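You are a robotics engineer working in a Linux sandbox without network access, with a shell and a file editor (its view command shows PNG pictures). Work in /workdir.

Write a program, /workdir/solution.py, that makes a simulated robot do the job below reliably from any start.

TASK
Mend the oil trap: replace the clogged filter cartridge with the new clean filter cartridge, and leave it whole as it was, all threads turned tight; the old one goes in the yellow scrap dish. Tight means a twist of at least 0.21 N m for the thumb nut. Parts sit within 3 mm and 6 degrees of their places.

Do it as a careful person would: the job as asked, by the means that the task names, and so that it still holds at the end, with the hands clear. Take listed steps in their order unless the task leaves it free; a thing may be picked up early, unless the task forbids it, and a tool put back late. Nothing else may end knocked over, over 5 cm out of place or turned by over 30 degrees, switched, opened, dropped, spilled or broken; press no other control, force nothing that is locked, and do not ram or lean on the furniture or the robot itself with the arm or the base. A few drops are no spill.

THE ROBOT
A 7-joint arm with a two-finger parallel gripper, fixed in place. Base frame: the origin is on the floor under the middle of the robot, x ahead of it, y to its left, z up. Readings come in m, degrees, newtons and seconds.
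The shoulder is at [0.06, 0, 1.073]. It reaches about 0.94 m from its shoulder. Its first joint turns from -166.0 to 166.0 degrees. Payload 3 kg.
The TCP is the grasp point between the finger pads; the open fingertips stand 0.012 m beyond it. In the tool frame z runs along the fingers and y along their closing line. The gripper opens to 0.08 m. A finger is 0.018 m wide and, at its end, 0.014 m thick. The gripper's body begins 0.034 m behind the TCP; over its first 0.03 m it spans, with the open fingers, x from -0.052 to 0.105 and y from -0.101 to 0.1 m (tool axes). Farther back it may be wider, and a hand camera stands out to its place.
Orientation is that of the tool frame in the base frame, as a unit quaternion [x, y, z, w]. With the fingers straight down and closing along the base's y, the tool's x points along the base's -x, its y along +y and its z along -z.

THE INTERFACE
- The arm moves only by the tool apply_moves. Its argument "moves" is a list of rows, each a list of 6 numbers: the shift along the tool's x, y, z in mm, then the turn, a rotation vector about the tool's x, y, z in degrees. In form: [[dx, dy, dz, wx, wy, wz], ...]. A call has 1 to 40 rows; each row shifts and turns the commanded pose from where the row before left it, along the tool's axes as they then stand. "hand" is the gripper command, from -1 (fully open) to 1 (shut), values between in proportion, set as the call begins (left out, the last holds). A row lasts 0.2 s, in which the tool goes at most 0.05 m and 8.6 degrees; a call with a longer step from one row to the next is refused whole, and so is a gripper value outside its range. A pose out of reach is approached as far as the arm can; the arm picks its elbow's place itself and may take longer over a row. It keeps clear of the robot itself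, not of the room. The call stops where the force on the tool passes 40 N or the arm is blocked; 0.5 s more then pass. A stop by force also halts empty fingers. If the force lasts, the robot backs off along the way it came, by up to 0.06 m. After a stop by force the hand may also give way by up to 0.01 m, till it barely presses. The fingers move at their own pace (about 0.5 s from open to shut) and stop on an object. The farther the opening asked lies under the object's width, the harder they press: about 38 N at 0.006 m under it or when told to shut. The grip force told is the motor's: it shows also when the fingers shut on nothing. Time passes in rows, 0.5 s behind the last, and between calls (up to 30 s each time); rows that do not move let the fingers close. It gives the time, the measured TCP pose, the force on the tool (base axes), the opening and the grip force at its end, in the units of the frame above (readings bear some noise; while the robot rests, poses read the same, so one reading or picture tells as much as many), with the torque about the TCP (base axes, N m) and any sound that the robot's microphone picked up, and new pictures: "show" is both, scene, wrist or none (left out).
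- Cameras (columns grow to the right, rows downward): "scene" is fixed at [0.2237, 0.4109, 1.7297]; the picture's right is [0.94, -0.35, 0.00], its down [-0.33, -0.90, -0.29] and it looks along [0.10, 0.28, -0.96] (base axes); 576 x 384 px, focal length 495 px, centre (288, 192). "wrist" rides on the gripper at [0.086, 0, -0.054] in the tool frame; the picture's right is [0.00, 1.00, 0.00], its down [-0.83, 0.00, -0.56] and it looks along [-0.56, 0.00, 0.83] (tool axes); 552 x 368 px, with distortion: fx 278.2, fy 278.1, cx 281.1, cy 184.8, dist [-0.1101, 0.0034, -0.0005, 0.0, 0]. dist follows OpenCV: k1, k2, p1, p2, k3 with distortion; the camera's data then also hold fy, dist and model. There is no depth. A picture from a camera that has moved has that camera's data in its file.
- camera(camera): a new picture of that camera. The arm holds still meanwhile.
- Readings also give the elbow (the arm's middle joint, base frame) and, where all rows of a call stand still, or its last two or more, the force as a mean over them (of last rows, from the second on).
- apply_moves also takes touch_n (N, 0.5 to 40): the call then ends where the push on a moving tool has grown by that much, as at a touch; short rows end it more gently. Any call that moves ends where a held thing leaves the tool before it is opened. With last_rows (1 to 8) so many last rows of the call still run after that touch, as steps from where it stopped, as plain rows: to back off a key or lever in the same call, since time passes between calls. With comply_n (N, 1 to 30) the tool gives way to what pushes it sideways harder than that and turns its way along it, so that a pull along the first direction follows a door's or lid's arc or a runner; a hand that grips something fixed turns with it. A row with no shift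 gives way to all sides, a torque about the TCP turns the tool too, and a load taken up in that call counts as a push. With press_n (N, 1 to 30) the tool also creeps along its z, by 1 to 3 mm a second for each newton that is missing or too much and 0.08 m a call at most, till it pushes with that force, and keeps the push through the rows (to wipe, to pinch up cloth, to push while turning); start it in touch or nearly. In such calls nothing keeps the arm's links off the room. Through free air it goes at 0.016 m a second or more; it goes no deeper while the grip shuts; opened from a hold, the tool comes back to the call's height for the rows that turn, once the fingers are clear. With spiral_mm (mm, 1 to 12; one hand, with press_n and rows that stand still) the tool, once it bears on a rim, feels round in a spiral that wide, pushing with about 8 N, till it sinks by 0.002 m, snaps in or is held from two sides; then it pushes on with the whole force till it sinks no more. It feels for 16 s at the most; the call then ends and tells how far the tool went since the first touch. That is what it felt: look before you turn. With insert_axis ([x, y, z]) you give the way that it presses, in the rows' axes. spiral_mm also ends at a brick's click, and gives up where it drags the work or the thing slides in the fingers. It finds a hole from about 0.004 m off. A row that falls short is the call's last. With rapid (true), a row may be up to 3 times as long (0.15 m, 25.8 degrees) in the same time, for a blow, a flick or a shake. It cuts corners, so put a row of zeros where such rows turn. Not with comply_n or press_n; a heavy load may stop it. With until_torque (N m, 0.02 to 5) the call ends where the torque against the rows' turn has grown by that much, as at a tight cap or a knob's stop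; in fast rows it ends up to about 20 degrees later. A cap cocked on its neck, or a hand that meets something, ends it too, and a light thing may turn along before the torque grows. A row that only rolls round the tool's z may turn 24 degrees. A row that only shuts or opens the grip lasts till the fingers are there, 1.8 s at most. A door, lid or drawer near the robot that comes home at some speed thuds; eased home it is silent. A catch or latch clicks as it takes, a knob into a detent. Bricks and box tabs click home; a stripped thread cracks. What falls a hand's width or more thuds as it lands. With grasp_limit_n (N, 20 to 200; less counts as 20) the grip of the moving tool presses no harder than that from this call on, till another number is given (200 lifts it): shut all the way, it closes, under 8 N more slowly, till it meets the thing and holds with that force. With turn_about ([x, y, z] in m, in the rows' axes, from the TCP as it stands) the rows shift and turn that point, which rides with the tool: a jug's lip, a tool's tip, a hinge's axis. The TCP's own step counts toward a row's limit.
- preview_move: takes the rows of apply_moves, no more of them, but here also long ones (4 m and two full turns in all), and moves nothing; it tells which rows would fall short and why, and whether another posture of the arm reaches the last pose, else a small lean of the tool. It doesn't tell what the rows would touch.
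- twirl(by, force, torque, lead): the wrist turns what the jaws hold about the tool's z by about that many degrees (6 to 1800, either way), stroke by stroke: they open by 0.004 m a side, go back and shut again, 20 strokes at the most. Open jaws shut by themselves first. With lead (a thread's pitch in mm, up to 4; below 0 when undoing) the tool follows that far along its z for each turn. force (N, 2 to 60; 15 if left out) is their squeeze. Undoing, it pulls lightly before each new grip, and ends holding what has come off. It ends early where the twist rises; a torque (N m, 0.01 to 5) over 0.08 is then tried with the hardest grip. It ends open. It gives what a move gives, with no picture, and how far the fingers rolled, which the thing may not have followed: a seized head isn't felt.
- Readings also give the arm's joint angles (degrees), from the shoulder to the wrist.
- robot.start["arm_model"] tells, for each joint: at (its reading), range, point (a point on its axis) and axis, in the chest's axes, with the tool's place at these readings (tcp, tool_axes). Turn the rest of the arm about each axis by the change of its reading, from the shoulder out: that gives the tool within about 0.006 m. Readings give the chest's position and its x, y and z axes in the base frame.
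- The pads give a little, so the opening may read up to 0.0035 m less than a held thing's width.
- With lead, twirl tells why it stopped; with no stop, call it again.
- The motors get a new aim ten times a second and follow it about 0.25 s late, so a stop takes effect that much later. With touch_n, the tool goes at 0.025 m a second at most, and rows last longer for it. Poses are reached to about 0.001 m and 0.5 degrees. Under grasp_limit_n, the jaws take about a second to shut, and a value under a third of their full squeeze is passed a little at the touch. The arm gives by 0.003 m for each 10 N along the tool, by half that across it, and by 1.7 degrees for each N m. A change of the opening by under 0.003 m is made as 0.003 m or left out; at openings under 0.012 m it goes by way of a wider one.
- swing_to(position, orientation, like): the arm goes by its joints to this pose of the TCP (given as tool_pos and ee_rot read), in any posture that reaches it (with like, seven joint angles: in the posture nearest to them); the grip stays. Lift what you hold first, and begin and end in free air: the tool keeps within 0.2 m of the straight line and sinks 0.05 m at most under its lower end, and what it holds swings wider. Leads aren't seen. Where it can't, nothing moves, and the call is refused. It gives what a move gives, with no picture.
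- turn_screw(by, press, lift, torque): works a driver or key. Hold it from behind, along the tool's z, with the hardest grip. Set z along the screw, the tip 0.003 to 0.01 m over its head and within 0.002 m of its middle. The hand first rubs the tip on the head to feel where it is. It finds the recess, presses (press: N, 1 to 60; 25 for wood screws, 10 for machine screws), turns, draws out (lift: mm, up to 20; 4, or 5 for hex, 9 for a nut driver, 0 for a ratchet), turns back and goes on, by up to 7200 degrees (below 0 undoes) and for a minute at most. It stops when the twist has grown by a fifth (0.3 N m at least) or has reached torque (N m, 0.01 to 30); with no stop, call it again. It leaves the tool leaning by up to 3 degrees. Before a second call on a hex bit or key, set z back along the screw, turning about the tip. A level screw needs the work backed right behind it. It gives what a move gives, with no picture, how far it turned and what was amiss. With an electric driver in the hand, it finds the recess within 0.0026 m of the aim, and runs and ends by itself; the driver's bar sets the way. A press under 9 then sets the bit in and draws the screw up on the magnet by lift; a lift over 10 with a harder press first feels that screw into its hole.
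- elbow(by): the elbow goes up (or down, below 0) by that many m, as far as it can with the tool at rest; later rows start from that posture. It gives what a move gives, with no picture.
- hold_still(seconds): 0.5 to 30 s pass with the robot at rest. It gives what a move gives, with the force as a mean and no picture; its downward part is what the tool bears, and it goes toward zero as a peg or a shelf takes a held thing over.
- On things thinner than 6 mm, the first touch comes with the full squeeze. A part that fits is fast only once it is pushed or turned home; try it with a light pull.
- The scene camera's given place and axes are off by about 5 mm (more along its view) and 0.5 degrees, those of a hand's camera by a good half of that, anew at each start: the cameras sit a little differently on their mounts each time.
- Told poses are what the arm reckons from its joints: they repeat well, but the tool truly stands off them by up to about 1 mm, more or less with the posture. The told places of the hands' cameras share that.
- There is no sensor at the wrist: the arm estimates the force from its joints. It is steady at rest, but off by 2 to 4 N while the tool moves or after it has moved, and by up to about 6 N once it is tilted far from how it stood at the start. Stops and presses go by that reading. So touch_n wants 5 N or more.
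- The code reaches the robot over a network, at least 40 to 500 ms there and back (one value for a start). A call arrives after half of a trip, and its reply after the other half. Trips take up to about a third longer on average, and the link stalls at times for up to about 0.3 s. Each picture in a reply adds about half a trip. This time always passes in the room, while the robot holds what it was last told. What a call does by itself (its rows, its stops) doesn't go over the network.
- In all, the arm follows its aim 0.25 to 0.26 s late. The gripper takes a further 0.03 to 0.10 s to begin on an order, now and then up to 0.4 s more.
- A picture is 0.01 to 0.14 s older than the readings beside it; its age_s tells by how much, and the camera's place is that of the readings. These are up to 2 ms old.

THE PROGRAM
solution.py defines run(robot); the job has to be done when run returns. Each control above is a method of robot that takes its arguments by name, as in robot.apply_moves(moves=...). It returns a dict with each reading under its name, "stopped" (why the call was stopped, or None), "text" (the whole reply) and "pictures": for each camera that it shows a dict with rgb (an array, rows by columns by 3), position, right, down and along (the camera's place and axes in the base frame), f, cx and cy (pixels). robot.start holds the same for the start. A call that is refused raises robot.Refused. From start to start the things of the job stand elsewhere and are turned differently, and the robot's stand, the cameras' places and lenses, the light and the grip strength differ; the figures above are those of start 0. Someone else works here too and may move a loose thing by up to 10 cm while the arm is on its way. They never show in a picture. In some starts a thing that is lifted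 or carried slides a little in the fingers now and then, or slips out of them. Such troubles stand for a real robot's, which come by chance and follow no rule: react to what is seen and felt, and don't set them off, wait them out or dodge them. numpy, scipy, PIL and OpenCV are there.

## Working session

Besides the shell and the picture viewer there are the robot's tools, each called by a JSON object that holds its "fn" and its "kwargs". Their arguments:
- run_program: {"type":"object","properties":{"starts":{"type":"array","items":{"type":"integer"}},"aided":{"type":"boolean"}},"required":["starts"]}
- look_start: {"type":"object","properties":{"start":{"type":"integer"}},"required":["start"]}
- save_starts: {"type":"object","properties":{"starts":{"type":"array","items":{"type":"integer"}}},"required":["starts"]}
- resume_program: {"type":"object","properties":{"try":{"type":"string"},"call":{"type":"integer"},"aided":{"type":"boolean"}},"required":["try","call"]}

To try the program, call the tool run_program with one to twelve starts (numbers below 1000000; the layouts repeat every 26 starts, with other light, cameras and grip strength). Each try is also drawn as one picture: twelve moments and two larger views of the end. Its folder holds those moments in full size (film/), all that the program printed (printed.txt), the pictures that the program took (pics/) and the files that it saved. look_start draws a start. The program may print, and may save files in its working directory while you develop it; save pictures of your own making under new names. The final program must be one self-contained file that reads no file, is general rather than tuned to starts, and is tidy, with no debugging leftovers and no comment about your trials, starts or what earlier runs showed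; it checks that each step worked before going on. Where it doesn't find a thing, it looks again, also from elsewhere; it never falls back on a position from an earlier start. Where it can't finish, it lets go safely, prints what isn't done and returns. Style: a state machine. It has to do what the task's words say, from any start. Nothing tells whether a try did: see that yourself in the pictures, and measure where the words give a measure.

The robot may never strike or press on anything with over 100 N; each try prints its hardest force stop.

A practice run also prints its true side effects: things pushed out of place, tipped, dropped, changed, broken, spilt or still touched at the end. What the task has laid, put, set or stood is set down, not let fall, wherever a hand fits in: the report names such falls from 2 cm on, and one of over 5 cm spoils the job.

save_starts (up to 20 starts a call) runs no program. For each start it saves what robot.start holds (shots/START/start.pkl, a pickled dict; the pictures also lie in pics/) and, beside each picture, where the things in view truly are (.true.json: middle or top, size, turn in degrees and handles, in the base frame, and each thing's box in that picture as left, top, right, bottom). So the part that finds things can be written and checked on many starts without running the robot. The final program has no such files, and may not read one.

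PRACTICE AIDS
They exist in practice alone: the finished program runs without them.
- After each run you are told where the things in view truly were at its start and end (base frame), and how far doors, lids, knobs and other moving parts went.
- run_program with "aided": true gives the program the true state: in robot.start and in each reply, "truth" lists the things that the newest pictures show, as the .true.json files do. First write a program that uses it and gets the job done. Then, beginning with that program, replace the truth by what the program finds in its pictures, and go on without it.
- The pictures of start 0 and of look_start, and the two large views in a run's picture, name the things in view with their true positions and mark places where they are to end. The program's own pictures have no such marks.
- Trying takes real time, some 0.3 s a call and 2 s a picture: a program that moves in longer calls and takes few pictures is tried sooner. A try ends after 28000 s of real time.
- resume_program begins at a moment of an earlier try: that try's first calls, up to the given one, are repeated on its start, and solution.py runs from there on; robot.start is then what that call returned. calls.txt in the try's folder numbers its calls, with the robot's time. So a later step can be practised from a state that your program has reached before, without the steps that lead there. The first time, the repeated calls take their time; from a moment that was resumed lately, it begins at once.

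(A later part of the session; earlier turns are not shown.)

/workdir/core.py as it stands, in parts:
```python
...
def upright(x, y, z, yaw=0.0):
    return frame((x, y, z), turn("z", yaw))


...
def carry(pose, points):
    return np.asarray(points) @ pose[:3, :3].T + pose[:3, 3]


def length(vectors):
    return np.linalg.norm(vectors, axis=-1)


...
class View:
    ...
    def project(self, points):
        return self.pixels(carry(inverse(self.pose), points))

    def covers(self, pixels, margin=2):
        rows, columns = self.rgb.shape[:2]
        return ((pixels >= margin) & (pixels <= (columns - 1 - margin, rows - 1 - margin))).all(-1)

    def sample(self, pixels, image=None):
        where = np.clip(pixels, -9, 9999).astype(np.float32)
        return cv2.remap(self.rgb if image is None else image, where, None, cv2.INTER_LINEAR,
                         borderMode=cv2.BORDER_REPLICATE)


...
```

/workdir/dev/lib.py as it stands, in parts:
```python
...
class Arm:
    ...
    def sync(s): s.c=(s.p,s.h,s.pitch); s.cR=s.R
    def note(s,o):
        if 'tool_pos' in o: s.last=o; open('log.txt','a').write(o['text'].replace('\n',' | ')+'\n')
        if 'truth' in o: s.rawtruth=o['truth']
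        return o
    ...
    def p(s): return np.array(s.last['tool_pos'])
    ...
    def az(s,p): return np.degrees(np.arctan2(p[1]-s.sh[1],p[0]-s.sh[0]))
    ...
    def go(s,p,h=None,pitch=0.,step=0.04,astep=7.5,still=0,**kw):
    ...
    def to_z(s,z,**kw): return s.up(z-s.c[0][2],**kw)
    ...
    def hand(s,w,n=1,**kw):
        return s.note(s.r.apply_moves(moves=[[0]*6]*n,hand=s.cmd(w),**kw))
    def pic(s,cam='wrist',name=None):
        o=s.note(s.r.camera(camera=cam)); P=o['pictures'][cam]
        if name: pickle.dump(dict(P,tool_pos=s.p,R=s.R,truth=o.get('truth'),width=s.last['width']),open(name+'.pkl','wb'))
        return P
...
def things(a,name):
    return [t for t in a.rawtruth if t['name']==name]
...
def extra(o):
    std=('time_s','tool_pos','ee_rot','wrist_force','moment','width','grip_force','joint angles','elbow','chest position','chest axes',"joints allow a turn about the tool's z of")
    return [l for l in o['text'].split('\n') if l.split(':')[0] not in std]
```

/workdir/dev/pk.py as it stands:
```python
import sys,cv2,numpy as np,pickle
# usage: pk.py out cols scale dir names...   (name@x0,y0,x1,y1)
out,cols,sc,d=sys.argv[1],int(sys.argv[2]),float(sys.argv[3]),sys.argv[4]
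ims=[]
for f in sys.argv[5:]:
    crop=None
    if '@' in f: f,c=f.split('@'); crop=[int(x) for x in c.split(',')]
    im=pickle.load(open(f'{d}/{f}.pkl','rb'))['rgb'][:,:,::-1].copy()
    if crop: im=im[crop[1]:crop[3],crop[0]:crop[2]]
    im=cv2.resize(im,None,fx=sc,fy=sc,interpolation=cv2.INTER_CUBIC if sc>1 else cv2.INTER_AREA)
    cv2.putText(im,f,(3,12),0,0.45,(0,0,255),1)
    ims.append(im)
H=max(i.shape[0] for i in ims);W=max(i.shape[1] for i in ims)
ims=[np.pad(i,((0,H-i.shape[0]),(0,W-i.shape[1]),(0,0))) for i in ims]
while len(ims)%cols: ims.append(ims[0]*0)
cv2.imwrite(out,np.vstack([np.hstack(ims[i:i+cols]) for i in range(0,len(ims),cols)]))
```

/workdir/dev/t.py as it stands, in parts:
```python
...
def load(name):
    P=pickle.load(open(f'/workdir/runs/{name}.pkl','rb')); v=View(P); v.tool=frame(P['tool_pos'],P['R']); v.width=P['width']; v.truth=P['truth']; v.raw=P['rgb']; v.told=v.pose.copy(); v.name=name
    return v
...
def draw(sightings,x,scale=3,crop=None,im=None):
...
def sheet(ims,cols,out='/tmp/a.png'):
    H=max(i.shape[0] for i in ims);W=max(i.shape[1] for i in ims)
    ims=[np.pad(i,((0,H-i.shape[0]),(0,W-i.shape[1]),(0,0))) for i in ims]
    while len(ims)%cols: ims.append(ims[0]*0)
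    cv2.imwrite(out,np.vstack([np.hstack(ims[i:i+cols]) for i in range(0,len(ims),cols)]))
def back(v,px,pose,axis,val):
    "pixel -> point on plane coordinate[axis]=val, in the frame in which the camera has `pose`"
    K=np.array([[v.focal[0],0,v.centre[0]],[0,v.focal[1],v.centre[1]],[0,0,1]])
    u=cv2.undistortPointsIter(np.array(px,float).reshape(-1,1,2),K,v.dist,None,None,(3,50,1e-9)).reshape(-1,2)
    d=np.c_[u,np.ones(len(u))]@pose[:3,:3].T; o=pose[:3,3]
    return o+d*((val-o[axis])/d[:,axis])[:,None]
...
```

View /tmp/a.png

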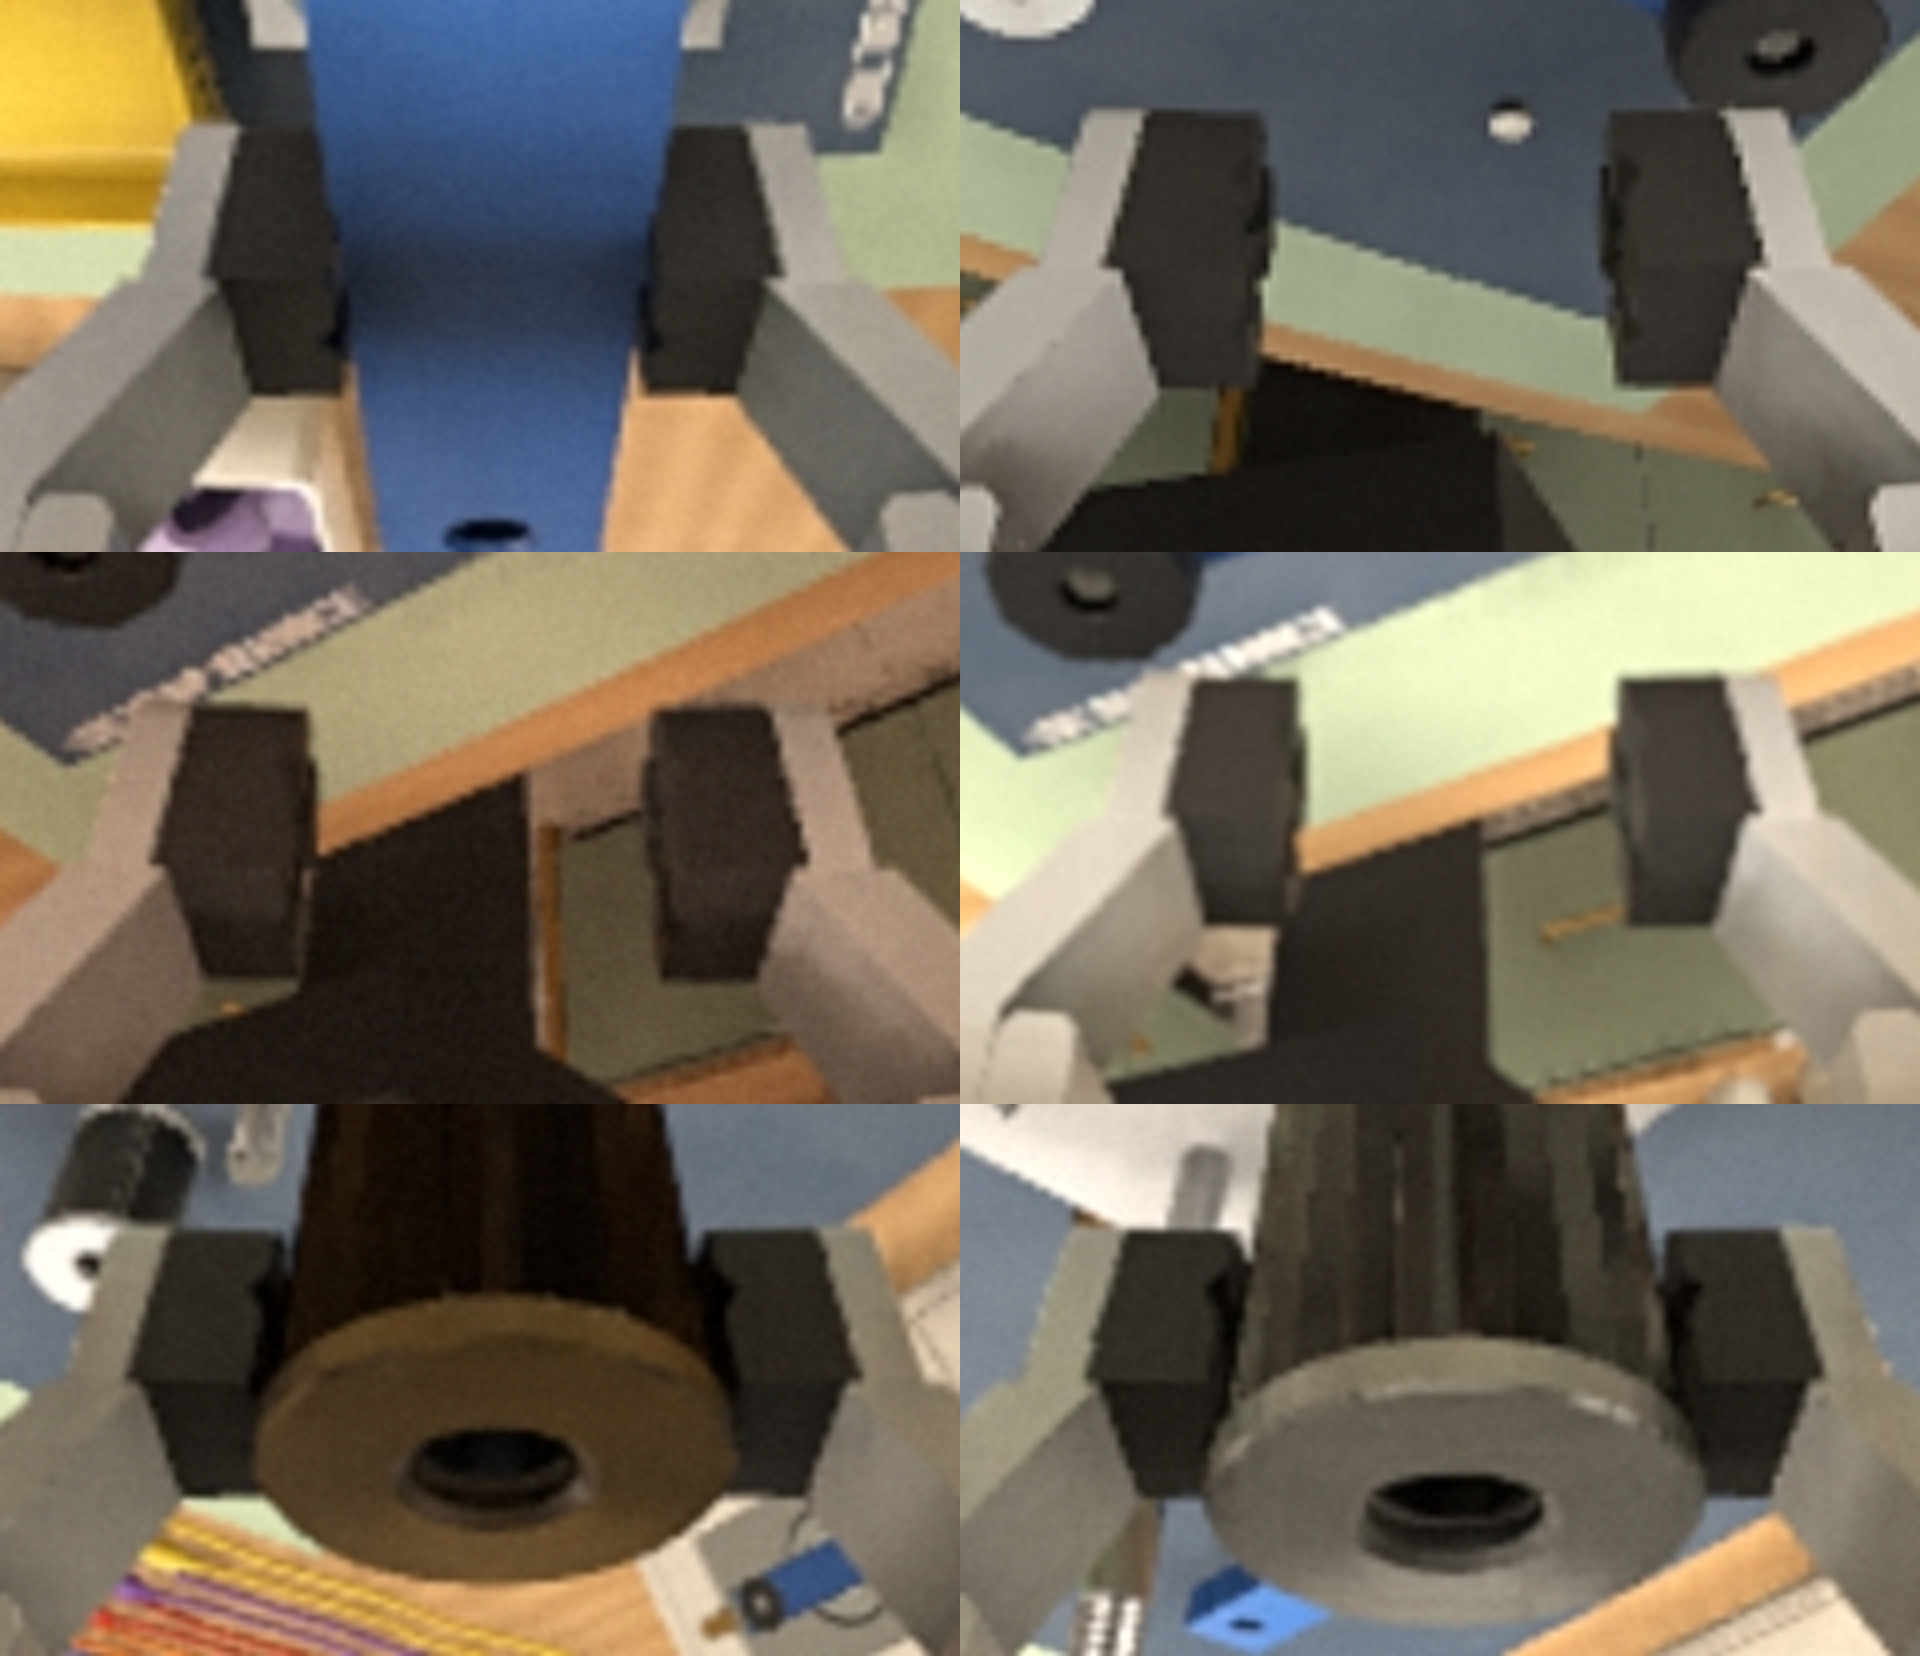

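```bash
cd /workdir && cat > /tmp/e4.py <<'E'
import sys; sys.path.insert(0,'/workdir/dev')
from t import *
def col(v,pts):
    px=v.project(np.array(pts)); px=px[v.covers(px)]
    return np.median(v.sample(px[None])[0],0) if len(px) else np.full(3,np.nan)
def ch(c): c=c+6; return '%4.0f %5.2f %5.2f'%(c[1],np.log(c[0]/c[1]),np.log(c[2]/c[1]))
ring=lambda c,r,z,n=40: [(c[0]+r*np.cos(a),c[1]+r*np.sin(a),z) for a in np.linspace(0,6.28,n)]
print('                   board              block             bar            nut         dish        cap')
for s in (0,1,11,21,22,43):
  for n in ('scene','survey0','cal0','cal2','new1','dish'):
    v=load(f'018_start{s}/{n}'); T=json.load(open(glob.glob(f'shots/{s}/pics/*scene.true.json')[0]))['things']; T={t['name']:t for t in T}
    t=T['oil trap base']; P=upright(*t['centre'][:2],0.728,t['yaw'])
    c=np.array(t['centre'][:2]); c=c-0.1*(c-[0.06,0])/length(c-[0.06,0])
    print(s,n.ljust(8),'|'.join(ch(col(v,p)) for p in (ring(c,0.03,0.728)+ring(t['centre'],0.1,0.728),carry(P,[(x,y,0.034) for x in (-.06,-.04,.04,.06) for y in (-.035,.035)]),carry(P,[(x,0,0.105) for x in np.linspace(-.03,.03,9)]),carry(P,ring((.056,0),.009,.12)+ring((-.056,0),.009,.12)),ring(T['yellow scrap dish']['top'],.02,.732),ring(T['clean filter cartridge']['centre'],.013,.778))))
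for n in ('bowlpark_0','bowlpark_60','old_0','empty_70'):
    v=load('010_start3/'+n); c=(0.161,0.497)
    print(n,'|'.join(ch(col(v,p)) for p in (ring(c,0.02,0.794),ring(c,0.015,0.73),ring((0.25,0.48),0.01,0.728),ring((0.42,0.489),.009,.743),ring((0.47,0.68),.006,.74))))
E
python /tmp/e4.py; python dev/pk.py /tmp/a.png 3 4 runs/010_start3 bowlpark_0@210,80,350,230 bowlpark_60@210,80,350,230 old_0@410,0,550,150 old_70@200,150,552,300 nutpark0@210,150,350,300 old_0@0,0,140,150
```

```text
                   board              block             bar            nut         dish        cap
0 scene     107 -0.10  0.05| 190 -0.03 -0.04| 148 -0.35  0.37|  95 -0.02 -0.01| 222  0.14 -0.83| 182  0.13 -0.17
0 survey0   100 -0.07  0.03| 144  0.03  0.01| 140 -0.34  0.36|  89  0.03 -0.09| 215  0.10 -0.71| 177  0.23 -0.37
0 cal0      110 -0.07  0.06| 155  0.03 -0.07|  95 -0.38  0.40|  66  0.04 -0.08| nan   nan   nan| 188  0.18 -0.23
0 cal2      111 -0.21  0.14| 149 -0.07  0.14| 115 -0.49  0.42|  54  0.03 -0.10| 241  0.08 -0.92| nan   nan   nan
0 new1       85 -0.09  0.05|  91  0.04 -0.09| 132 -0.35  0.34| 142  0.05 -0.10|  72 -0.41  0.40| 155 -0.03 -0.21
0 dish      124 -0.10  0.08| 207  0.02 -0.06| nan   nan   nan| nan   nan   nan| 235  0.10 -0.67| nan   nan   nan
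1 scene     103 -0.07  0.04| 176  0.04  0.03| 146 -0.25  0.32|  91  0.05 -0.04| 214  0.17 -0.84| 233  0.03 -0.07
1 survey0   104 -0.06  0.07| 156 -0.05 -0.03| 168 -0.09  0.20| 107  0.07 -0.08| 230  0.12 -0.88| 248  0.02 -0.02
1 cal0      112 -0.06  0.07| 148 -0.12  0.06| 138 -0.27  0.37|  75  0.07 -0.09| 216  0.19 -1.10| 239  0.02 -0.03
1 cal2      104 -0.30  0.24| 158 -0.12  0.15| 105 -0.42  0.43|  68  0.06 -0.07| 225  0.14 -1.01| 241  0.04 -0.07
1 new1       99 -0.07  0.07| 196  0.04 -0.07| 164 -0.40  0.39|  84  0.06 -0.07| 253  0.03 -0.83| 222  0.05 -0.09
1 dish      110 -0.05  0.03| 174 -0.09  0.13| 149 -0.44  0.41|  85  0.06 -0.07| 224  0.15 -0.88| nan   nan   nan
11 scene     101 -0.04  0.08| 175  0.07 -0.05| 128 -0.37  0.41|  71  0.08 -0.07| 217  0.18 -0.78| 208  0.06 -0.07
11 survey0    88  0.06 -0.01| 109 -0.01  0.02| 115 -0.25  0.35|  68  0.18 -0.15| 185  0.26 -0.77| 205  0.11 -0.11
11 cal0       96  0.05  0.02| 133  0.15 -0.09|  95 -0.22  0.34|  62  0.17 -0.14| nan   nan   nan| 210  0.11 -0.09
11 cal2       84 -0.07  0.19| 107  0.01  0.10|  83 -0.35  0.39|  41  0.19 -0.15| 165  0.29 -1.13| nan   nan   nan
11 new1       79  0.05  0.01| 128  0.16 -0.13|  95 -0.23  0.34|  57  0.19 -0.14| 122  0.32 -0.31| 186  0.16 -0.15
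11 dish      102  0.05  0.02| 199  0.15 -0.10| nan   nan   nan| nan   nan   nan| 195  0.23 -0.76| nan   nan   nan
21 scene      89 -0.01  0.10| 169  0.08 -0.07| 143 -0.27  0.35| 109  0.16 -0.23| 192  0.23 -1.13| 199  0.07 -0.07
21 survey0    91 -0.05  0.04| 121  0.07  0.12|  94 -0.32  0.39|  65  0.11 -0.09| nan   nan   nan| 209  0.03 -0.07
21 cal0       88 -0.03  0.10| 113 -0.05  0.12|  83 -0.37  0.40|  56  0.09 -0.08| nan   nan   nan| nan   nan   nan
21 cal2       83 -0.19  0.11| 109 -0.06  0.13|  81 -0.44  0.44|  38  0.09 -0.11|  45  0.16 -0.17| 173  0.07 -0.09
21 new1       91 -0.03  0.06| 150  0.06 -0.06| 122 -0.40  0.39|  68  0.08 -0.10| 142  0.24 -1.13| 199  0.05 -0.08
21 dish       86 -0.04  0.06| 126  0.08 -0.12|  81 -0.13  0.29|  68  0.07 -0.12| 180  0.16 -0.77| 204  0.02 -0.05
22 scene     119 -0.02  0.05| 194  0.06  0.02| 154 -0.27  0.36|  93  0.10 -0.04| 226  0.14 -0.79| 256  0.00 -0.03
22 survey0   130 -0.07  0.07| 174 -0.01  0.03| 178 -0.39  0.37| 104  0.06 -0.07| 261 -0.00 -0.53| 241  0.01 -0.03
22 cal0      146 -0.05  0.07| 187  0.05 -0.06| 129 -0.31  0.39|  87  0.06 -0.07| 219  0.17 -0.64| 260  0.00 -0.02
22 cal2      126 -0.20  0.12| 151 -0.13  0.17| 116 -0.44  0.44|  56  0.06 -0.07| 208  0.21 -1.05| nan   nan   nan
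22 new1      101 -0.07  0.07| 150  0.05 -0.07|  96 -0.39  0.33|  73  0.08 -0.15|  49  0.13 -0.17| 218  0.04 -0.08
22 dish      149 -0.08  0.04| 222 -0.01 -0.05| 181 -0.29  0.35| 126  0.03 -0.07| 260  0.00 -0.62| nan   nan   nan
43 scene      90 -0.10  0.13| 150 -0.00  0.09| 138 -0.26  0.37|  90  0.02  0.01| 192  0.16 -0.78| 199  0.01 -0.01
43 survey0   107 -0.08  0.17| 154  0.02  0.26| 151 -0.37  0.46|  99  0.06  0.02| 216  0.17 -0.66| 258  0.01 -0.01
43 cal0      106 -0.08  0.18| 137 -0.06  0.18|  92 -0.37  0.53|  70  0.04  0.03| nan   nan   nan|  59  0.04  0.01
43 cal2       99 -0.23  0.22| 140 -0.11  0.25| 109 -0.46  0.52|  44  0.05  0.00| 180  0.21 -1.10| nan   nan   nan
43 new1       96 -0.09  0.17| 113  0.01  0.02| 134  0.07 -0.03|  93  0.04  0.01| 217  0.17 -0.97| 240  0.04  0.01
43 dish      100 -0.08  0.17| 176  0.02  0.03|  68  0.03  0.02|  68  0.03  0.03| 207  0.16 -0.73| nan   nan   nan
bowlpark_0  111 -0.08  0.01| 114 -0.09 -0.03| 120 -0.06  0.07| nan   nan   nan| 165 -0.43  0.40
bowlpark_60  121 -0.21 -0.12|  98 -0.09 -0.01|  99 -0.05  0.06| nan   nan   nan| nan   nan   nan
old_0  125 -0.22 -0.12|  81 -0.11  0.04|  97 -0.05  0.06|  87  0.06 -0.08| 146 -0.44  0.40
empty_70   50  0.08 -0.15|  70 -0.13  0.08|  90 -0.07  0.07| nan   nan   nan| nan   nan   nan
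```

View /tmp/a.png

```text
read_image /tmp/a.png failed: ret.returncode=1, ret.stderr=b'convert: the picture is 4224x1200 pixels; each side may be at most 4096\n'
```

```bash
cd /workdir && python dev/pk.py /tmp/a.png 3 4 runs/010_start3 bowlpark_0@210,80,350,230 bowlpark_60@210,80,350,230 old_0@410,0,550,150 nutpark0@210,150,350,300 old_0@0,0,140,150 bowl_0@210,90,350,240;  python dev/pk.py /tmp/b.png 2 3 runs 010_start3/bowlheld@150,110,410,368 014_start3/bowlover@150,110,410,368
```

```text
(no output)
```

View /tmp/a.png

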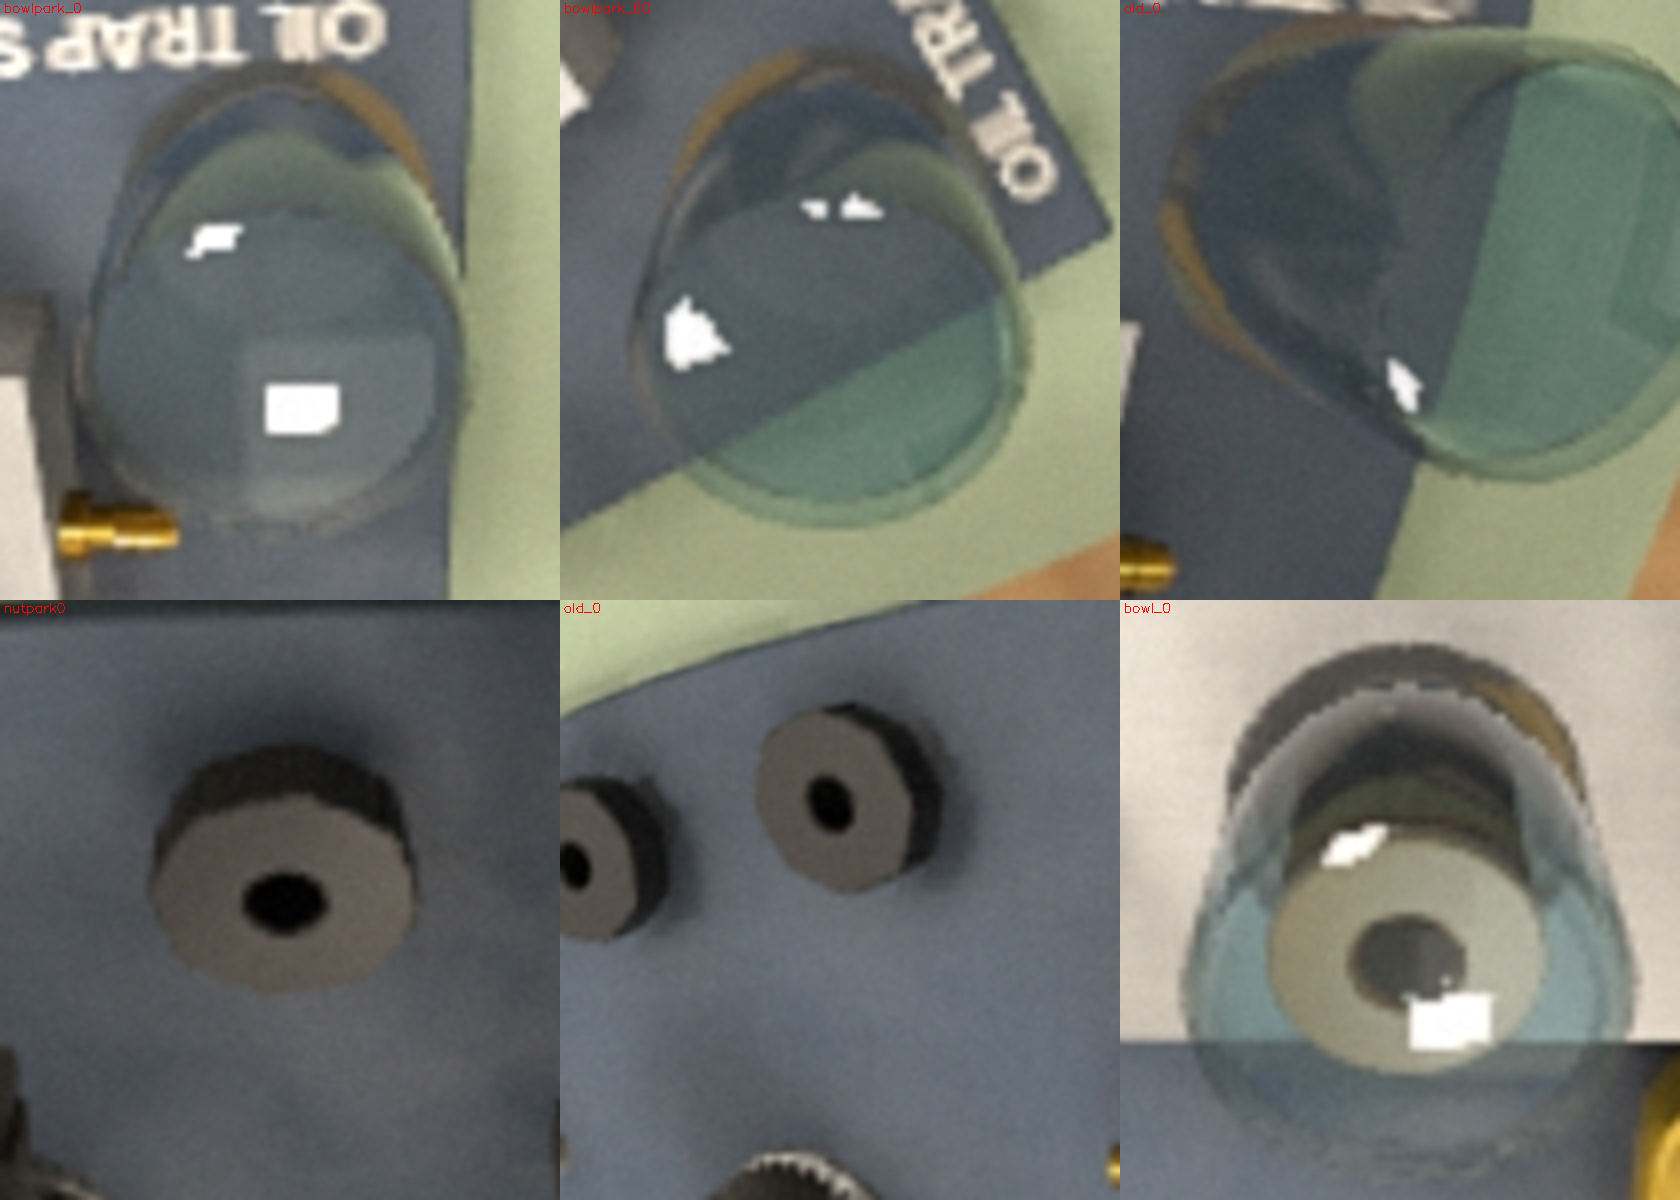

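View /tmp/b.png

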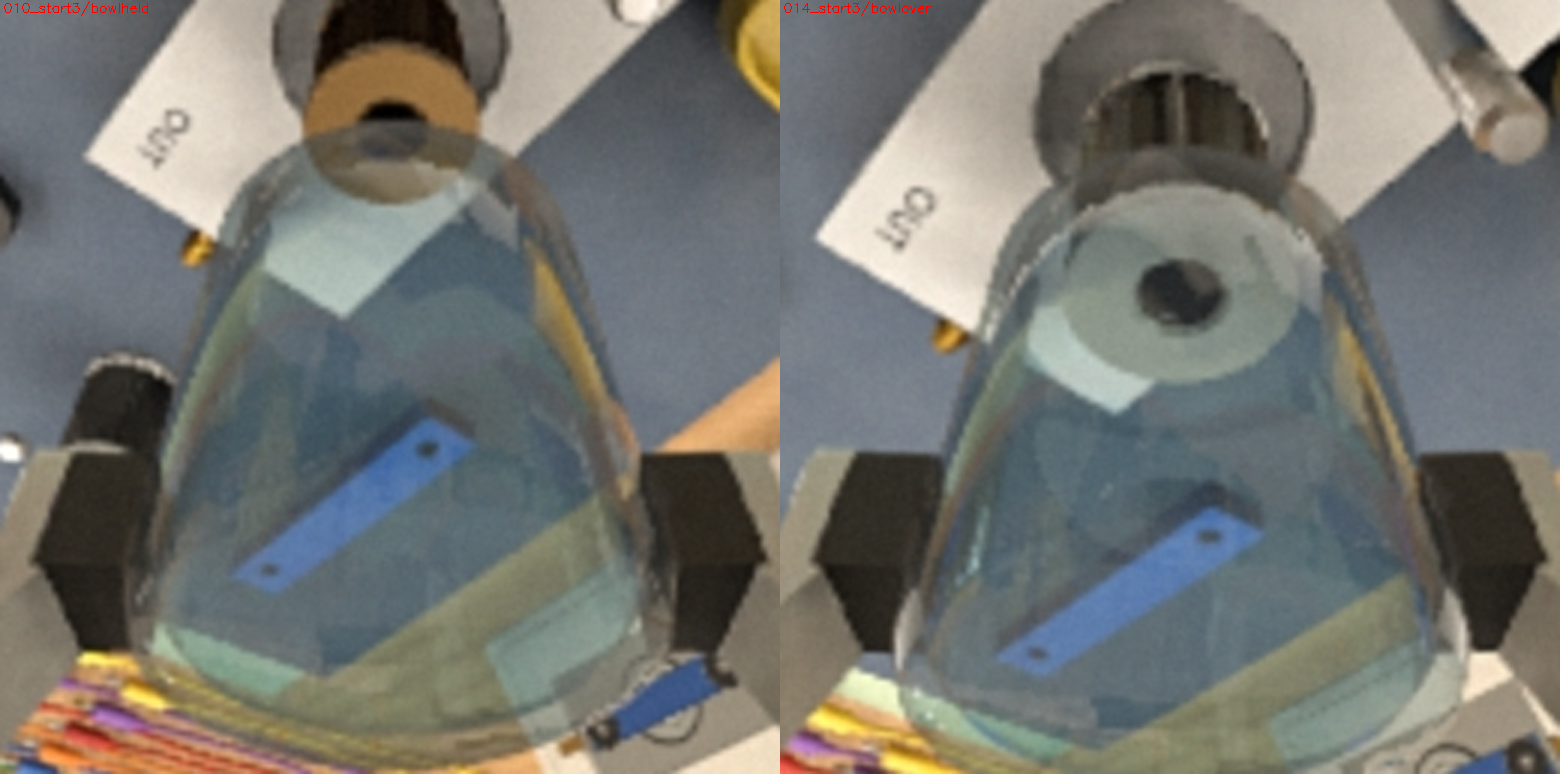

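```bash
cd /workdir
cat > solution.py <<'E'
import sys,time; sys.path.insert(0,'/workdir/dev')
from lib import *
def run(robot):
    a=Arm(robot); a.hand(0.04,n=2); a.sync()
    def nut():
        t=things(a,'thumb nut'); b=things(a,'oil trap base')[0]; bar=things(a,'clamp bar')[0]
        return f"nuts {[x['yaw'] for x in t]} {[x['foot_top_z'][0] for x in t]} bar {bar['tilt']} base {b['yaw']} {b['centre'][:2]}"
    N=[np.array(t['centre']) for t in things(a,'thumb nut')]
    def at(k,rel):
        h=a.az(N[k])+rel
        a.hand(0.04); a.sync(); a.to_z(max(0.89,a.p[2])); a.go([N[k][0],N[k][1],0.89],h); a.pic(); a.to_z(0.8475,step=0.01)
    def tw(t,by=360):
        o=a.note(robot.twirl(by=by,lead=1.25,torque=t,force=15)); print(t,extra(o),nut(),o['time_s']); a.sync()
    at(1,-60); a.pic(name='seatB0'); a.go(a.c[0],a.c[1]+200); a.pic(name='seatB1'); a.go(a.c[0],a.c[1]-200)
    a.hand(0.0,n=2); a.go(a.c[0],a.c[1]+200,grasp_limit_n=200); print('B loosened',nut()); a.hand(0.04); a.pic(name='upB1'); a.go(a.c[0],a.c[1]-200); a.pic(name='upB0')
    at(0,120); tw(0.35); a.pic(name='lowA')
    at(1,120); tw(0.25); tw(0.35); tw(0.45); a.pic(name='highB')
    at(0,120); tw(0.35,90)
    at(0,0); a.hand(0.0,n=2)
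    for i in range(14):
        o=a.go(a.c[0],a.c[1]+4,still=1,grasp_limit_n=200); print('  ',o['moment'][2],'h %.1f'%a.h,nut(),extra(o)[1:])
    a.hand(0.04); a.sync(); a.to_z(0.9)
E
```

```text
(no output)
```

{"fn": "run_program", "kwargs": {"starts": [3,13], "aided": true}}

```text
start 3: the program ran to its end; ended at 182 s after 60 calls; force stops 0; side effects: none; picture: runs/019_start3/film.png
truly, at the start (base frame, m): oil trap base middle [0.285, 0.557, 0.787], turned -1.0 degrees; clean filter cartridge middle [0.468, 0.573, 0.753], turned 62.0 degrees; trap bowl middle [0.285, 0.557, 0.788], turned -1.0 degrees; clamp bar middle [0.285, 0.557, 0.827], turned -1.0 degrees; thumb nut middle [0.229, 0.558, 0.84], turned -1.0 degrees; thumb nut middle [0.341, 0.556, 0.84], turned -1.0 degrees; clogged filter cartridge middle [0.285, 0.557, 0.78], turned -1.0 degrees; yellow scrap dish top [0.18, 0.689, 0.732], turned 2.0 degrees
truly, at the end (base frame, m): oil trap base middle [0.285, 0.555, 0.787], turned -2.0 degrees; clean filter cartridge middle [0.468, 0.573, 0.753], turned 62.0 degrees; trap bowl middle [0.285, 0.555, 0.788], turned -2.0 degrees; clamp bar middle [0.285, 0.555, 0.827], turned -3.0 degrees; thumb nut middle [0.229, 0.557, 0.84], turned -72.0 degrees; thumb nut middle [0.341, 0.553, 0.841], turned 42.0 degrees; clogged filter cartridge middle [0.285, 0.555, 0.78], turned -2.0 degrees; yellow scrap dish top [0.18, 0.69, 0.732], turned 2.0 degrees; scrap dish middle [0.18, 0.69, 0.74], turned 2.0 degrees; parts board middle [0.372, 0.615, 0.727], turned 2.0 degrees; purple face towel middle [-0.076, 0.7, 0.743], its own corners [[-0.154, 0.628, 0.728], [0.003, 0.622, 0.739], [-0.005, 0.764, 0.753], [-0.132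, 0.716, 0.763]], 29% lying open; oil trap leaflet middle [0.323, 0.915, 0.853], turned 2.0 degrees; white towel dish middle [-0.075, 0.7, 0.74], turned 0.0 degrees
B loosened nuts [-1.0, -161.0] [0.833, 0.834] bar 0 base -1.0 [0.285, 0.557]
0.35 ['mean force: [0.2, 0.05, -1.02]', 'fingers rolled: 96.0', 'strokes: 3', 'stopped: the twist at the wrist rose to the torque asked for'] nuts [-73.0, -158.0] [0.833, 0.834] bar 0 base -1.0 [0.285, 0.557] 59.4
0.25 ['mean force: [-1.77, 0.29, 0.07]', 'fingers rolled: 138.0', 'strokes: 3', 'stopped: the twist at the wrist rose to the torque asked for'] nuts [-72.0, 63.0] [0.833, 0.833] bar 0 base -1.0 [0.285, 0.557] 86.1
0.35 ['mean force: [0.42, -0.08, 0.09]', 'fingers rolled: 1.0', 'strokes: 2', 'stopped: the twist at the wrist rose to the torque asked for'] nuts [-72.0, 58.0] [0.833, 0.833] bar 0 base -1.0 [0.285, 0.557] 98.0
0.45 ['mean force: [0.05, -0.6, -0.29]', 'fingers rolled: 278.0', 'strokes: 5', 'stopped: the twist at the wrist rose to the torque asked for'] nuts [-73.0, 42.0] [0.833, 0.833] bar 0 base -2.0 [0.285, 0.556] 135.6
0.35 ['mean force: [-0.4, 0.87, 0.27]', 'fingers rolled: 21.0', 'strokes: 2', 'stopped: the twist at the wrist rose to the torque asked for'] nuts [-73.0, 42.0] [0.833, 0.833] bar 0 base -2.0 [0.285, 0.556] 158.2
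   0.17 h 76.7 nuts [-74.0, 42.0] [0.833, 0.833] bar 0 base -3.0 [0.285, 0.555] []
   0.07 h 81.1 nuts [-74.0, 42.0] [0.833, 0.833] bar 0 base -3.0 [0.285, 0.555] []
   -0.53 h 84.2 nuts [-74.0, 42.0] [0.833, 0.833] bar 0 base -3.0 [0.285, 0.555] []
   -0.66 h 87.7 nuts [-73.0, 42.0] [0.833, 0.833] bar 0 base -2.0 [0.285, 0.555] []
   -0.38 h 91.9 nuts [-73.0, 42.0] [0.833, 0.833] bar 0 base -2.0 [0.285, 0.555] []
   -0.59 h 96.3 nuts [-72.0, 42.0] [0.833, 0.833] bar 0 base -2.0 [0.285, 0.555] []
   -0.53 h 100.3 nuts [-72.0, 42.0] [0.833, 0.833] bar 0 base -2.0 [0.285, 0.555] []
   -0.3 h 104.4 nuts [-72.0, 42.0] [0.833, 0.833] bar 0 base -2.0 [0.285, 0.555] []
   -0.13 h 108.6 nuts [-72.0, 42.0] [0.833, 0.833] bar 0 base -2.0 [0.285, 0.555] []
   -0.09 h 112.3 nuts [-72.0, 42.0] [0.833, 0.833] bar 0 base -2.0 [0.285, 0.555] []
   0.15 h 116.7 nuts [-72.0, 42.0] [0.833, 0.833] bar 0 base -2.0 [0.285, 0.555] []
   0.16 h 120.9 nuts [-72.0, 42.0] [0.833, 0.833] bar 0 base -2.0 [0.285, 0.555] []
   -0.02 h 124.8 nuts [-72.0, 42.0] [0.833, 0.833] bar 0 base -2.0 [0.285, 0.555] []
   -0.05 h 129.1 nuts [-72.0, 42.0] [0.833, 0.833] bar 0 base -2.0 [0.285, 0.555] []

start 13: the program ran to its end; ended at 173 s after 60 calls; force stops 0; side effects: none; picture: runs/019_start13/film.png
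truly, at the start (base frame, m): oil trap base middle [0.456, 0.605, 0.787], turned -7.0 degrees; clean filter cartridge middle [0.607, 0.562, 0.753], turned 125.0 degrees; trap bowl middle [0.456, 0.605, 0.788], turned -7.0 degrees; clamp bar middle [0.456, 0.605, 0.827], turned -7.0 degrees; thumb nut middle [0.401, 0.612, 0.84], turned -7.0 degrees; thumb nut middle [0.512, 0.598, 0.84], turned -7.0 degrees; clogged filter cartridge middle [0.456, 0.605, 0.78], turned -7.0 degrees; yellow scrap dish top [0.251, 0.696, 0.732], turned -4.0 degrees; purple face towel middle [-0.026, 0.7, 0.743], its own corners [[-0.104, 0.628, 0.728], [0.053, 0.622, 0.739], [0.045, 0.764, 0.753], [-0.082, 0.716, 0.763]], 29% lying open; white towel dish middle [-0.025, 0.7, 0.74], turned 0.0 degrees
truly, at the end (base frame, m): oil trap base middle [0.456, 0.604, 0.787], turned -7.0 degrees; clean filter cartridge middle [0.607, 0.562, 0.753], turned 125.0 degrees; trap bowl middle [0.456, 0.604, 0.788], turned -7.0 degrees; clamp bar middle [0.456, 0.604, 0.827], turned -8.0 degrees; thumb nut middle [0.4, 0.611, 0.84], turned -86.0 degrees; thumb nut middle [0.511, 0.597, 0.841], turned 68.0 degrees; clogged filter cartridge middle [0.456, 0.604, 0.78], turned -7.0 degrees; yellow scrap dish top [0.251, 0.696, 0.732], turned -4.0 degrees; parts board middle [0.435, 0.602, 0.727], turned -4.0 degrees; scrap dish middle [0.251, 0.696, 0.74], turned -4.0 degrees; oil trap leaflet middle [0.398, 0.92, 0.853], turned 3.0 degrees; yellow toner plug middle [0.734, 0.642, 0.726], turned -180.0 degrees; yellow toner plug middle [0.756, 0.702, 0.726], turned 180.0 degrees; purple toner plug middle [0.777, 0.642, 0.726], turned -180.0 degrees; purple toner plug middle [0.798, 0.702, 0.726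], turned 180.0 degrees
B loosened nuts [-7.0, -169.0] [0.833, 0.834] bar 0 base -7.0 [0.456, 0.605]
0.35 ['mean force: [1.28, -0.03, -0.65]', 'fingers rolled: 244.0', 'strokes: 5', 'stopped: the twist at the wrist rose to the torque asked for'] nuts [-89.0, -167.0] [0.833, 0.834] bar 0 base -8.0 [0.456, 0.606] 77.5
0.25 ['mean force: [1.36, 0.62, 1.11]', 'fingers rolled: 61.0', 'strokes: 2', 'stopped: the twist at the wrist rose to the torque asked for'] nuts [-88.0, 134.0] [0.833, 0.833] bar 0 base -8.0 [0.456, 0.606] 100.5
0.35 ['mean force: [0.82, -0.97, -0.24]', 'fingers rolled: 41.0', 'strokes: 2', 'stopped: the twist at the wrist rose to the torque asked for'] nuts [-89.0, 96.0] [0.833, 0.833] bar 0 base -8.0 [0.456, 0.605] 115.7
0.45 ['mean force: [2.57, 0.39, 0.91]', 'fingers rolled: 41.0', 'strokes: 2', 'stopped: the twist at the wrist rose to the torque asked for'] nuts [-89.0, 66.0] [0.833, 0.833] bar 0 base -9.0 [0.456, 0.605] 130.7
0.35 ['mean force: [0.06, -0.49, 1.6]', 'fingers rolled: 22.0', 'strokes: 2', 'stopped: the twist at the wrist rose to the torque asked for'] nuts [-89.0, 66.0] [0.833, 0.833] bar 0 base -8.0 [0.456, 0.605] 148.6
   0.11 h 64.8 nuts [-89.0, 66.0] [0.833, 0.833] bar 0 base -8.0 [0.455, 0.605] []
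   -0.3 h 68.4 nuts [-89.0, 67.0] [0.833, 0.833] bar 0 base -8.0 [0.455, 0.605] []
   -0.59 h 71.8 nuts [-88.0, 67.0] [0.833, 0.833] bar 0 base -8.0 [0.456, 0.604] []
   -0.5 h 75.7 nuts [-87.0, 67.0] [0.833, 0.833] bar 0 base -8.0 [0.456, 0.604] []
   -0.45 h 80.0 nuts [-87.0, 68.0] [0.833, 0.833] bar 0 base -7.0 [0.456, 0.604] []
   -0.27 h 84.1 nuts [-86.0, 68.0] [0.833, 0.833] bar 0 base -7.0 [0.456, 0.604] []
   -0.41 h 88.2 nuts [-86.0, 68.0] [0.833, 0.833] bar 0 base -7.0 [0.456, 0.604] []
   -0.33 h 92.1 nuts [-86.0, 68.0] [0.833, 0.833] bar 0 base -7.0 [0.456, 0.604] []
   -0.2 h 96.5 nuts [-86.0, 68.0] [0.833, 0.833] bar 0 base -7.0 [0.456, 0.604] []
   -0.17 h 100.6 nuts [-86.0, 68.0] [0.833, 0.833] bar 0 base -7.0 [0.456, 0.604] []
   -0.14 h 104.7 nuts [-86.0, 68.0] [0.833, 0.833] bar 0 base -7.0 [0.456, 0.604] []
   0.01 h 108.9 nuts [-86.0, 68.0] [0.833, 0.833] bar 0 base -7.0 [0.456, 0.604] []
   0.33 h 113.0 nuts [-86.0, 68.0] [0.833, 0.833] bar 0 base -7.0 [0.456, 0.604] []
   -0.38 h 116.2 nuts [-86.0, 68.0] [0.833, 0.833] bar 0 base -7.0 [0.456, 0.604] []
```

```bash
cd /workdir && cut -c1-250 runs/019_start3/printed.txt runs/019_start13/printed.txt; grep -il "crack\|sound\|hear" runs/019*/log.txt
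```

```text
B loosened nuts [-1.0, -161.0] [0.833, 0.834] bar 0 base -1.0 [0.285, 0.557]
0.35 ['mean force: [0.2, 0.05, -1.02]', 'fingers rolled: 96.0', 'strokes: 3', 'stopped: the twist at the wrist rose to the torque asked for'] nuts [-73.0, -158.0] [0.833, 0.834] bar 0 base -1.0 [0.285, 0.557] 59.4
0.25 ['mean force: [-1.77, 0.29, 0.07]', 'fingers rolled: 138.0', 'strokes: 3', 'stopped: the twist at the wrist rose to the torque asked for'] nuts [-72.0, 63.0] [0.833, 0.833] bar 0 base -1.0 [0.285, 0.557] 86.1
0.35 ['mean force: [0.42, -0.08, 0.09]', 'fingers rolled: 1.0', 'strokes: 2', 'stopped: the twist at the wrist rose to the torque asked for'] nuts [-72.0, 58.0] [0.833, 0.833] bar 0 base -1.0 [0.285, 0.557] 98.0
0.45 ['mean force: [0.05, -0.6, -0.29]', 'fingers rolled: 278.0', 'strokes: 5', 'stopped: the twist at the wrist rose to the torque asked for'] nuts [-73.0, 42.0] [0.833, 0.833] bar 0 base -2.0 [0.285, 0.556] 135.6
0.35 ['mean force: [-0.4, 0.87, 0.27]', 'fingers rolled: 21.0', 'strokes: 2', 'stopped: the twist at the wrist rose to the torque asked for'] nuts [-73.0, 42.0] [0.833, 0.833] bar 0 base -2.0 [0.285, 0.556] 158.2
   0.17 h 76.7 nuts [-74.0, 42.0] [0.833, 0.833] bar 0 base -3.0 [0.285, 0.555] []
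   0.07 h 81.1 nuts [-74.0, 42.0] [0.833, 0.833] bar 0 base -3.0 [0.285, 0.555] []
   -0.53 h 84.2 nuts [-74.0, 42.0] [0.833, 0.833] bar 0 base -3.0 [0.285, 0.555] []
   -0.66 h 87.7 nuts [-73.0, 42.0] [0.833, 0.833] bar 0 base -2.0 [0.285, 0.555] []
   -0.38 h 91.9 nuts [-73.0, 42.0] [0.833, 0.833] bar 0 base -2.0 [0.285, 0.555] []
   -0.59 h 96.3 nuts [-72.0, 42.0] [0.833, 0.833] bar 0 base -2.0 [0.285, 0.555] []
   -0.53 h 100.3 nuts [-72.0, 42.0] [0.833, 0.833] bar 0 base -2.0 [0.285, 0.555] []
   -0.3 h 104.4 nuts [-72.0, 42.0] [0.833, 0.833] bar 0 base -2.0 [0.285, 0.555] []
   -0.13 h 108.6 nuts [-72.0, 42.0] [0.833, 0.833] bar 0 base -2.0 [0.285, 0.555] []
   -0.09 h 112.3 nuts [-72.0, 42.0] [0.833, 0.833] bar 0 base -2.0 [0.285, 0.555] []
   0.15 h 116.7 nuts [-72.0, 42.0] [0.833, 0.833] bar 0 base -2.0 [0.285, 0.555] []
   0.16 h 120.9 nuts [-72.0, 42.0] [0.833, 0.833] bar 0 base -2.0 [0.285, 0.555] []
   -0.02 h 124.8 nuts [-72.0, 42.0] [0.833, 0.833] bar 0 base -2.0 [0.285, 0.555] []
   -0.05 h 129.1 nuts [-72.0, 42.0] [0.833, 0.833] bar 0 base -2.0 [0.285, 0.555] []
B loosened nuts [-7.0, -169.0] [0.833, 0.834] bar 0 base -7.0 [0.456, 0.605]
0.35 ['mean force: [1.28, -0.03, -0.65]', 'fingers rolled: 244.0', 'strokes: 5', 'stopped: the twist at the wrist rose to the torque asked for'] nuts [-89.0, -167.0] [0.833, 0.834] bar 0 base -8.0 [0.456, 0.606] 77.5
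0.25 ['mean force: [1.36, 0.62, 1.11]', 'fingers rolled: 61.0', 'strokes: 2', 'stopped: the twist at the wrist rose to the torque asked for'] nuts [-88.0, 134.0] [0.833, 0.833] bar 0 base -8.0 [0.456, 0.606] 100.5
0.35 ['mean force: [0.82, -0.97, -0.24]', 'fingers rolled: 41.0', 'strokes: 2', 'stopped: the twist at the wrist rose to the torque asked for'] nuts [-89.0, 96.0] [0.833, 0.833] bar 0 base -8.0 [0.456, 0.605] 115.7
0.45 ['mean force: [2.57, 0.39, 0.91]', 'fingers rolled: 41.0', 'strokes: 2', 'stopped: the twist at the wrist rose to the torque asked for'] nuts [-89.0, 66.0] [0.833, 0.833] bar 0 base -9.0 [0.456, 0.605] 130.7
0.35 ['mean force: [0.06, -0.49, 1.6]', 'fingers rolled: 22.0', 'strokes: 2', 'stopped: the twist at the wrist rose to the torque asked for'] nuts [-89.0, 66.0] [0.833, 0.833] bar 0 base -8.0 [0.456, 0.605] 148.6
   0.11 h 64.8 nuts [-89.0, 66.0] [0.833, 0.833] bar 0 base -8.0 [0.455, 0.605] []
   -0.3 h 68.4 nuts [-89.0, 67.0] [0.833, 0.833] bar 0 base -8.0 [0.455, 0.605] []
   -0.59 h 71.8 nuts [-88.0, 67.0] [0.833, 0.833] bar 0 base -8.0 [0.456, 0.604] []
   -0.5 h 75.7 nuts [-87.0, 67.0] [0.833, 0.833] bar 0 base -8.0 [0.456, 0.604] []
   -0.45 h 80.0 nuts [-87.0, 68.0] [0.833, 0.833] bar 0 base -7.0 [0.456, 0.604] []
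   -0.27 h 84.1 nuts [-86.0, 68.0] [0.833, 0.833] bar 0 base -7.0 [0.456, 0.604] []
   -0.41 h 88.2 nuts [-86.0, 68.0] [0.833, 0.833] bar 0 base -7.0 [0.456, 0.604] []
   -0.33 h 92.1 nuts [-86.0, 68.0] [0.833, 0.833] bar 0 base -7.0 [0.456, 0.604] []
   -0.2 h 96.5 nuts [-86.0, 68.0] [0.833, 0.833] bar 0 base -7.0 [0.456, 0.604] []
   -0.17 h 100.6 nuts [-86.0, 68.0] [0.833, 0.833] bar 0 base -7.0 [0.456, 0.604] []
   -0.14 h 104.7 nuts [-86.0, 68.0] [0.833, 0.833] bar 0 base -7.0 [0.456, 0.604] []
   0.01 h 108.9 nuts [-86.0, 68.0] [0.833, 0.833] bar 0 base -7.0 [0.456, 0.604] []
   0.33 h 113.0 nuts [-86.0, 68.0] [0.833, 0.833] bar 0 base -7.0 [0.456, 0.604] []
   -0.38 h 116.2 nuts [-86.0, 68.0] [0.833, 0.833] bar 0 base -7.0 [0.456, 0.604] []
```

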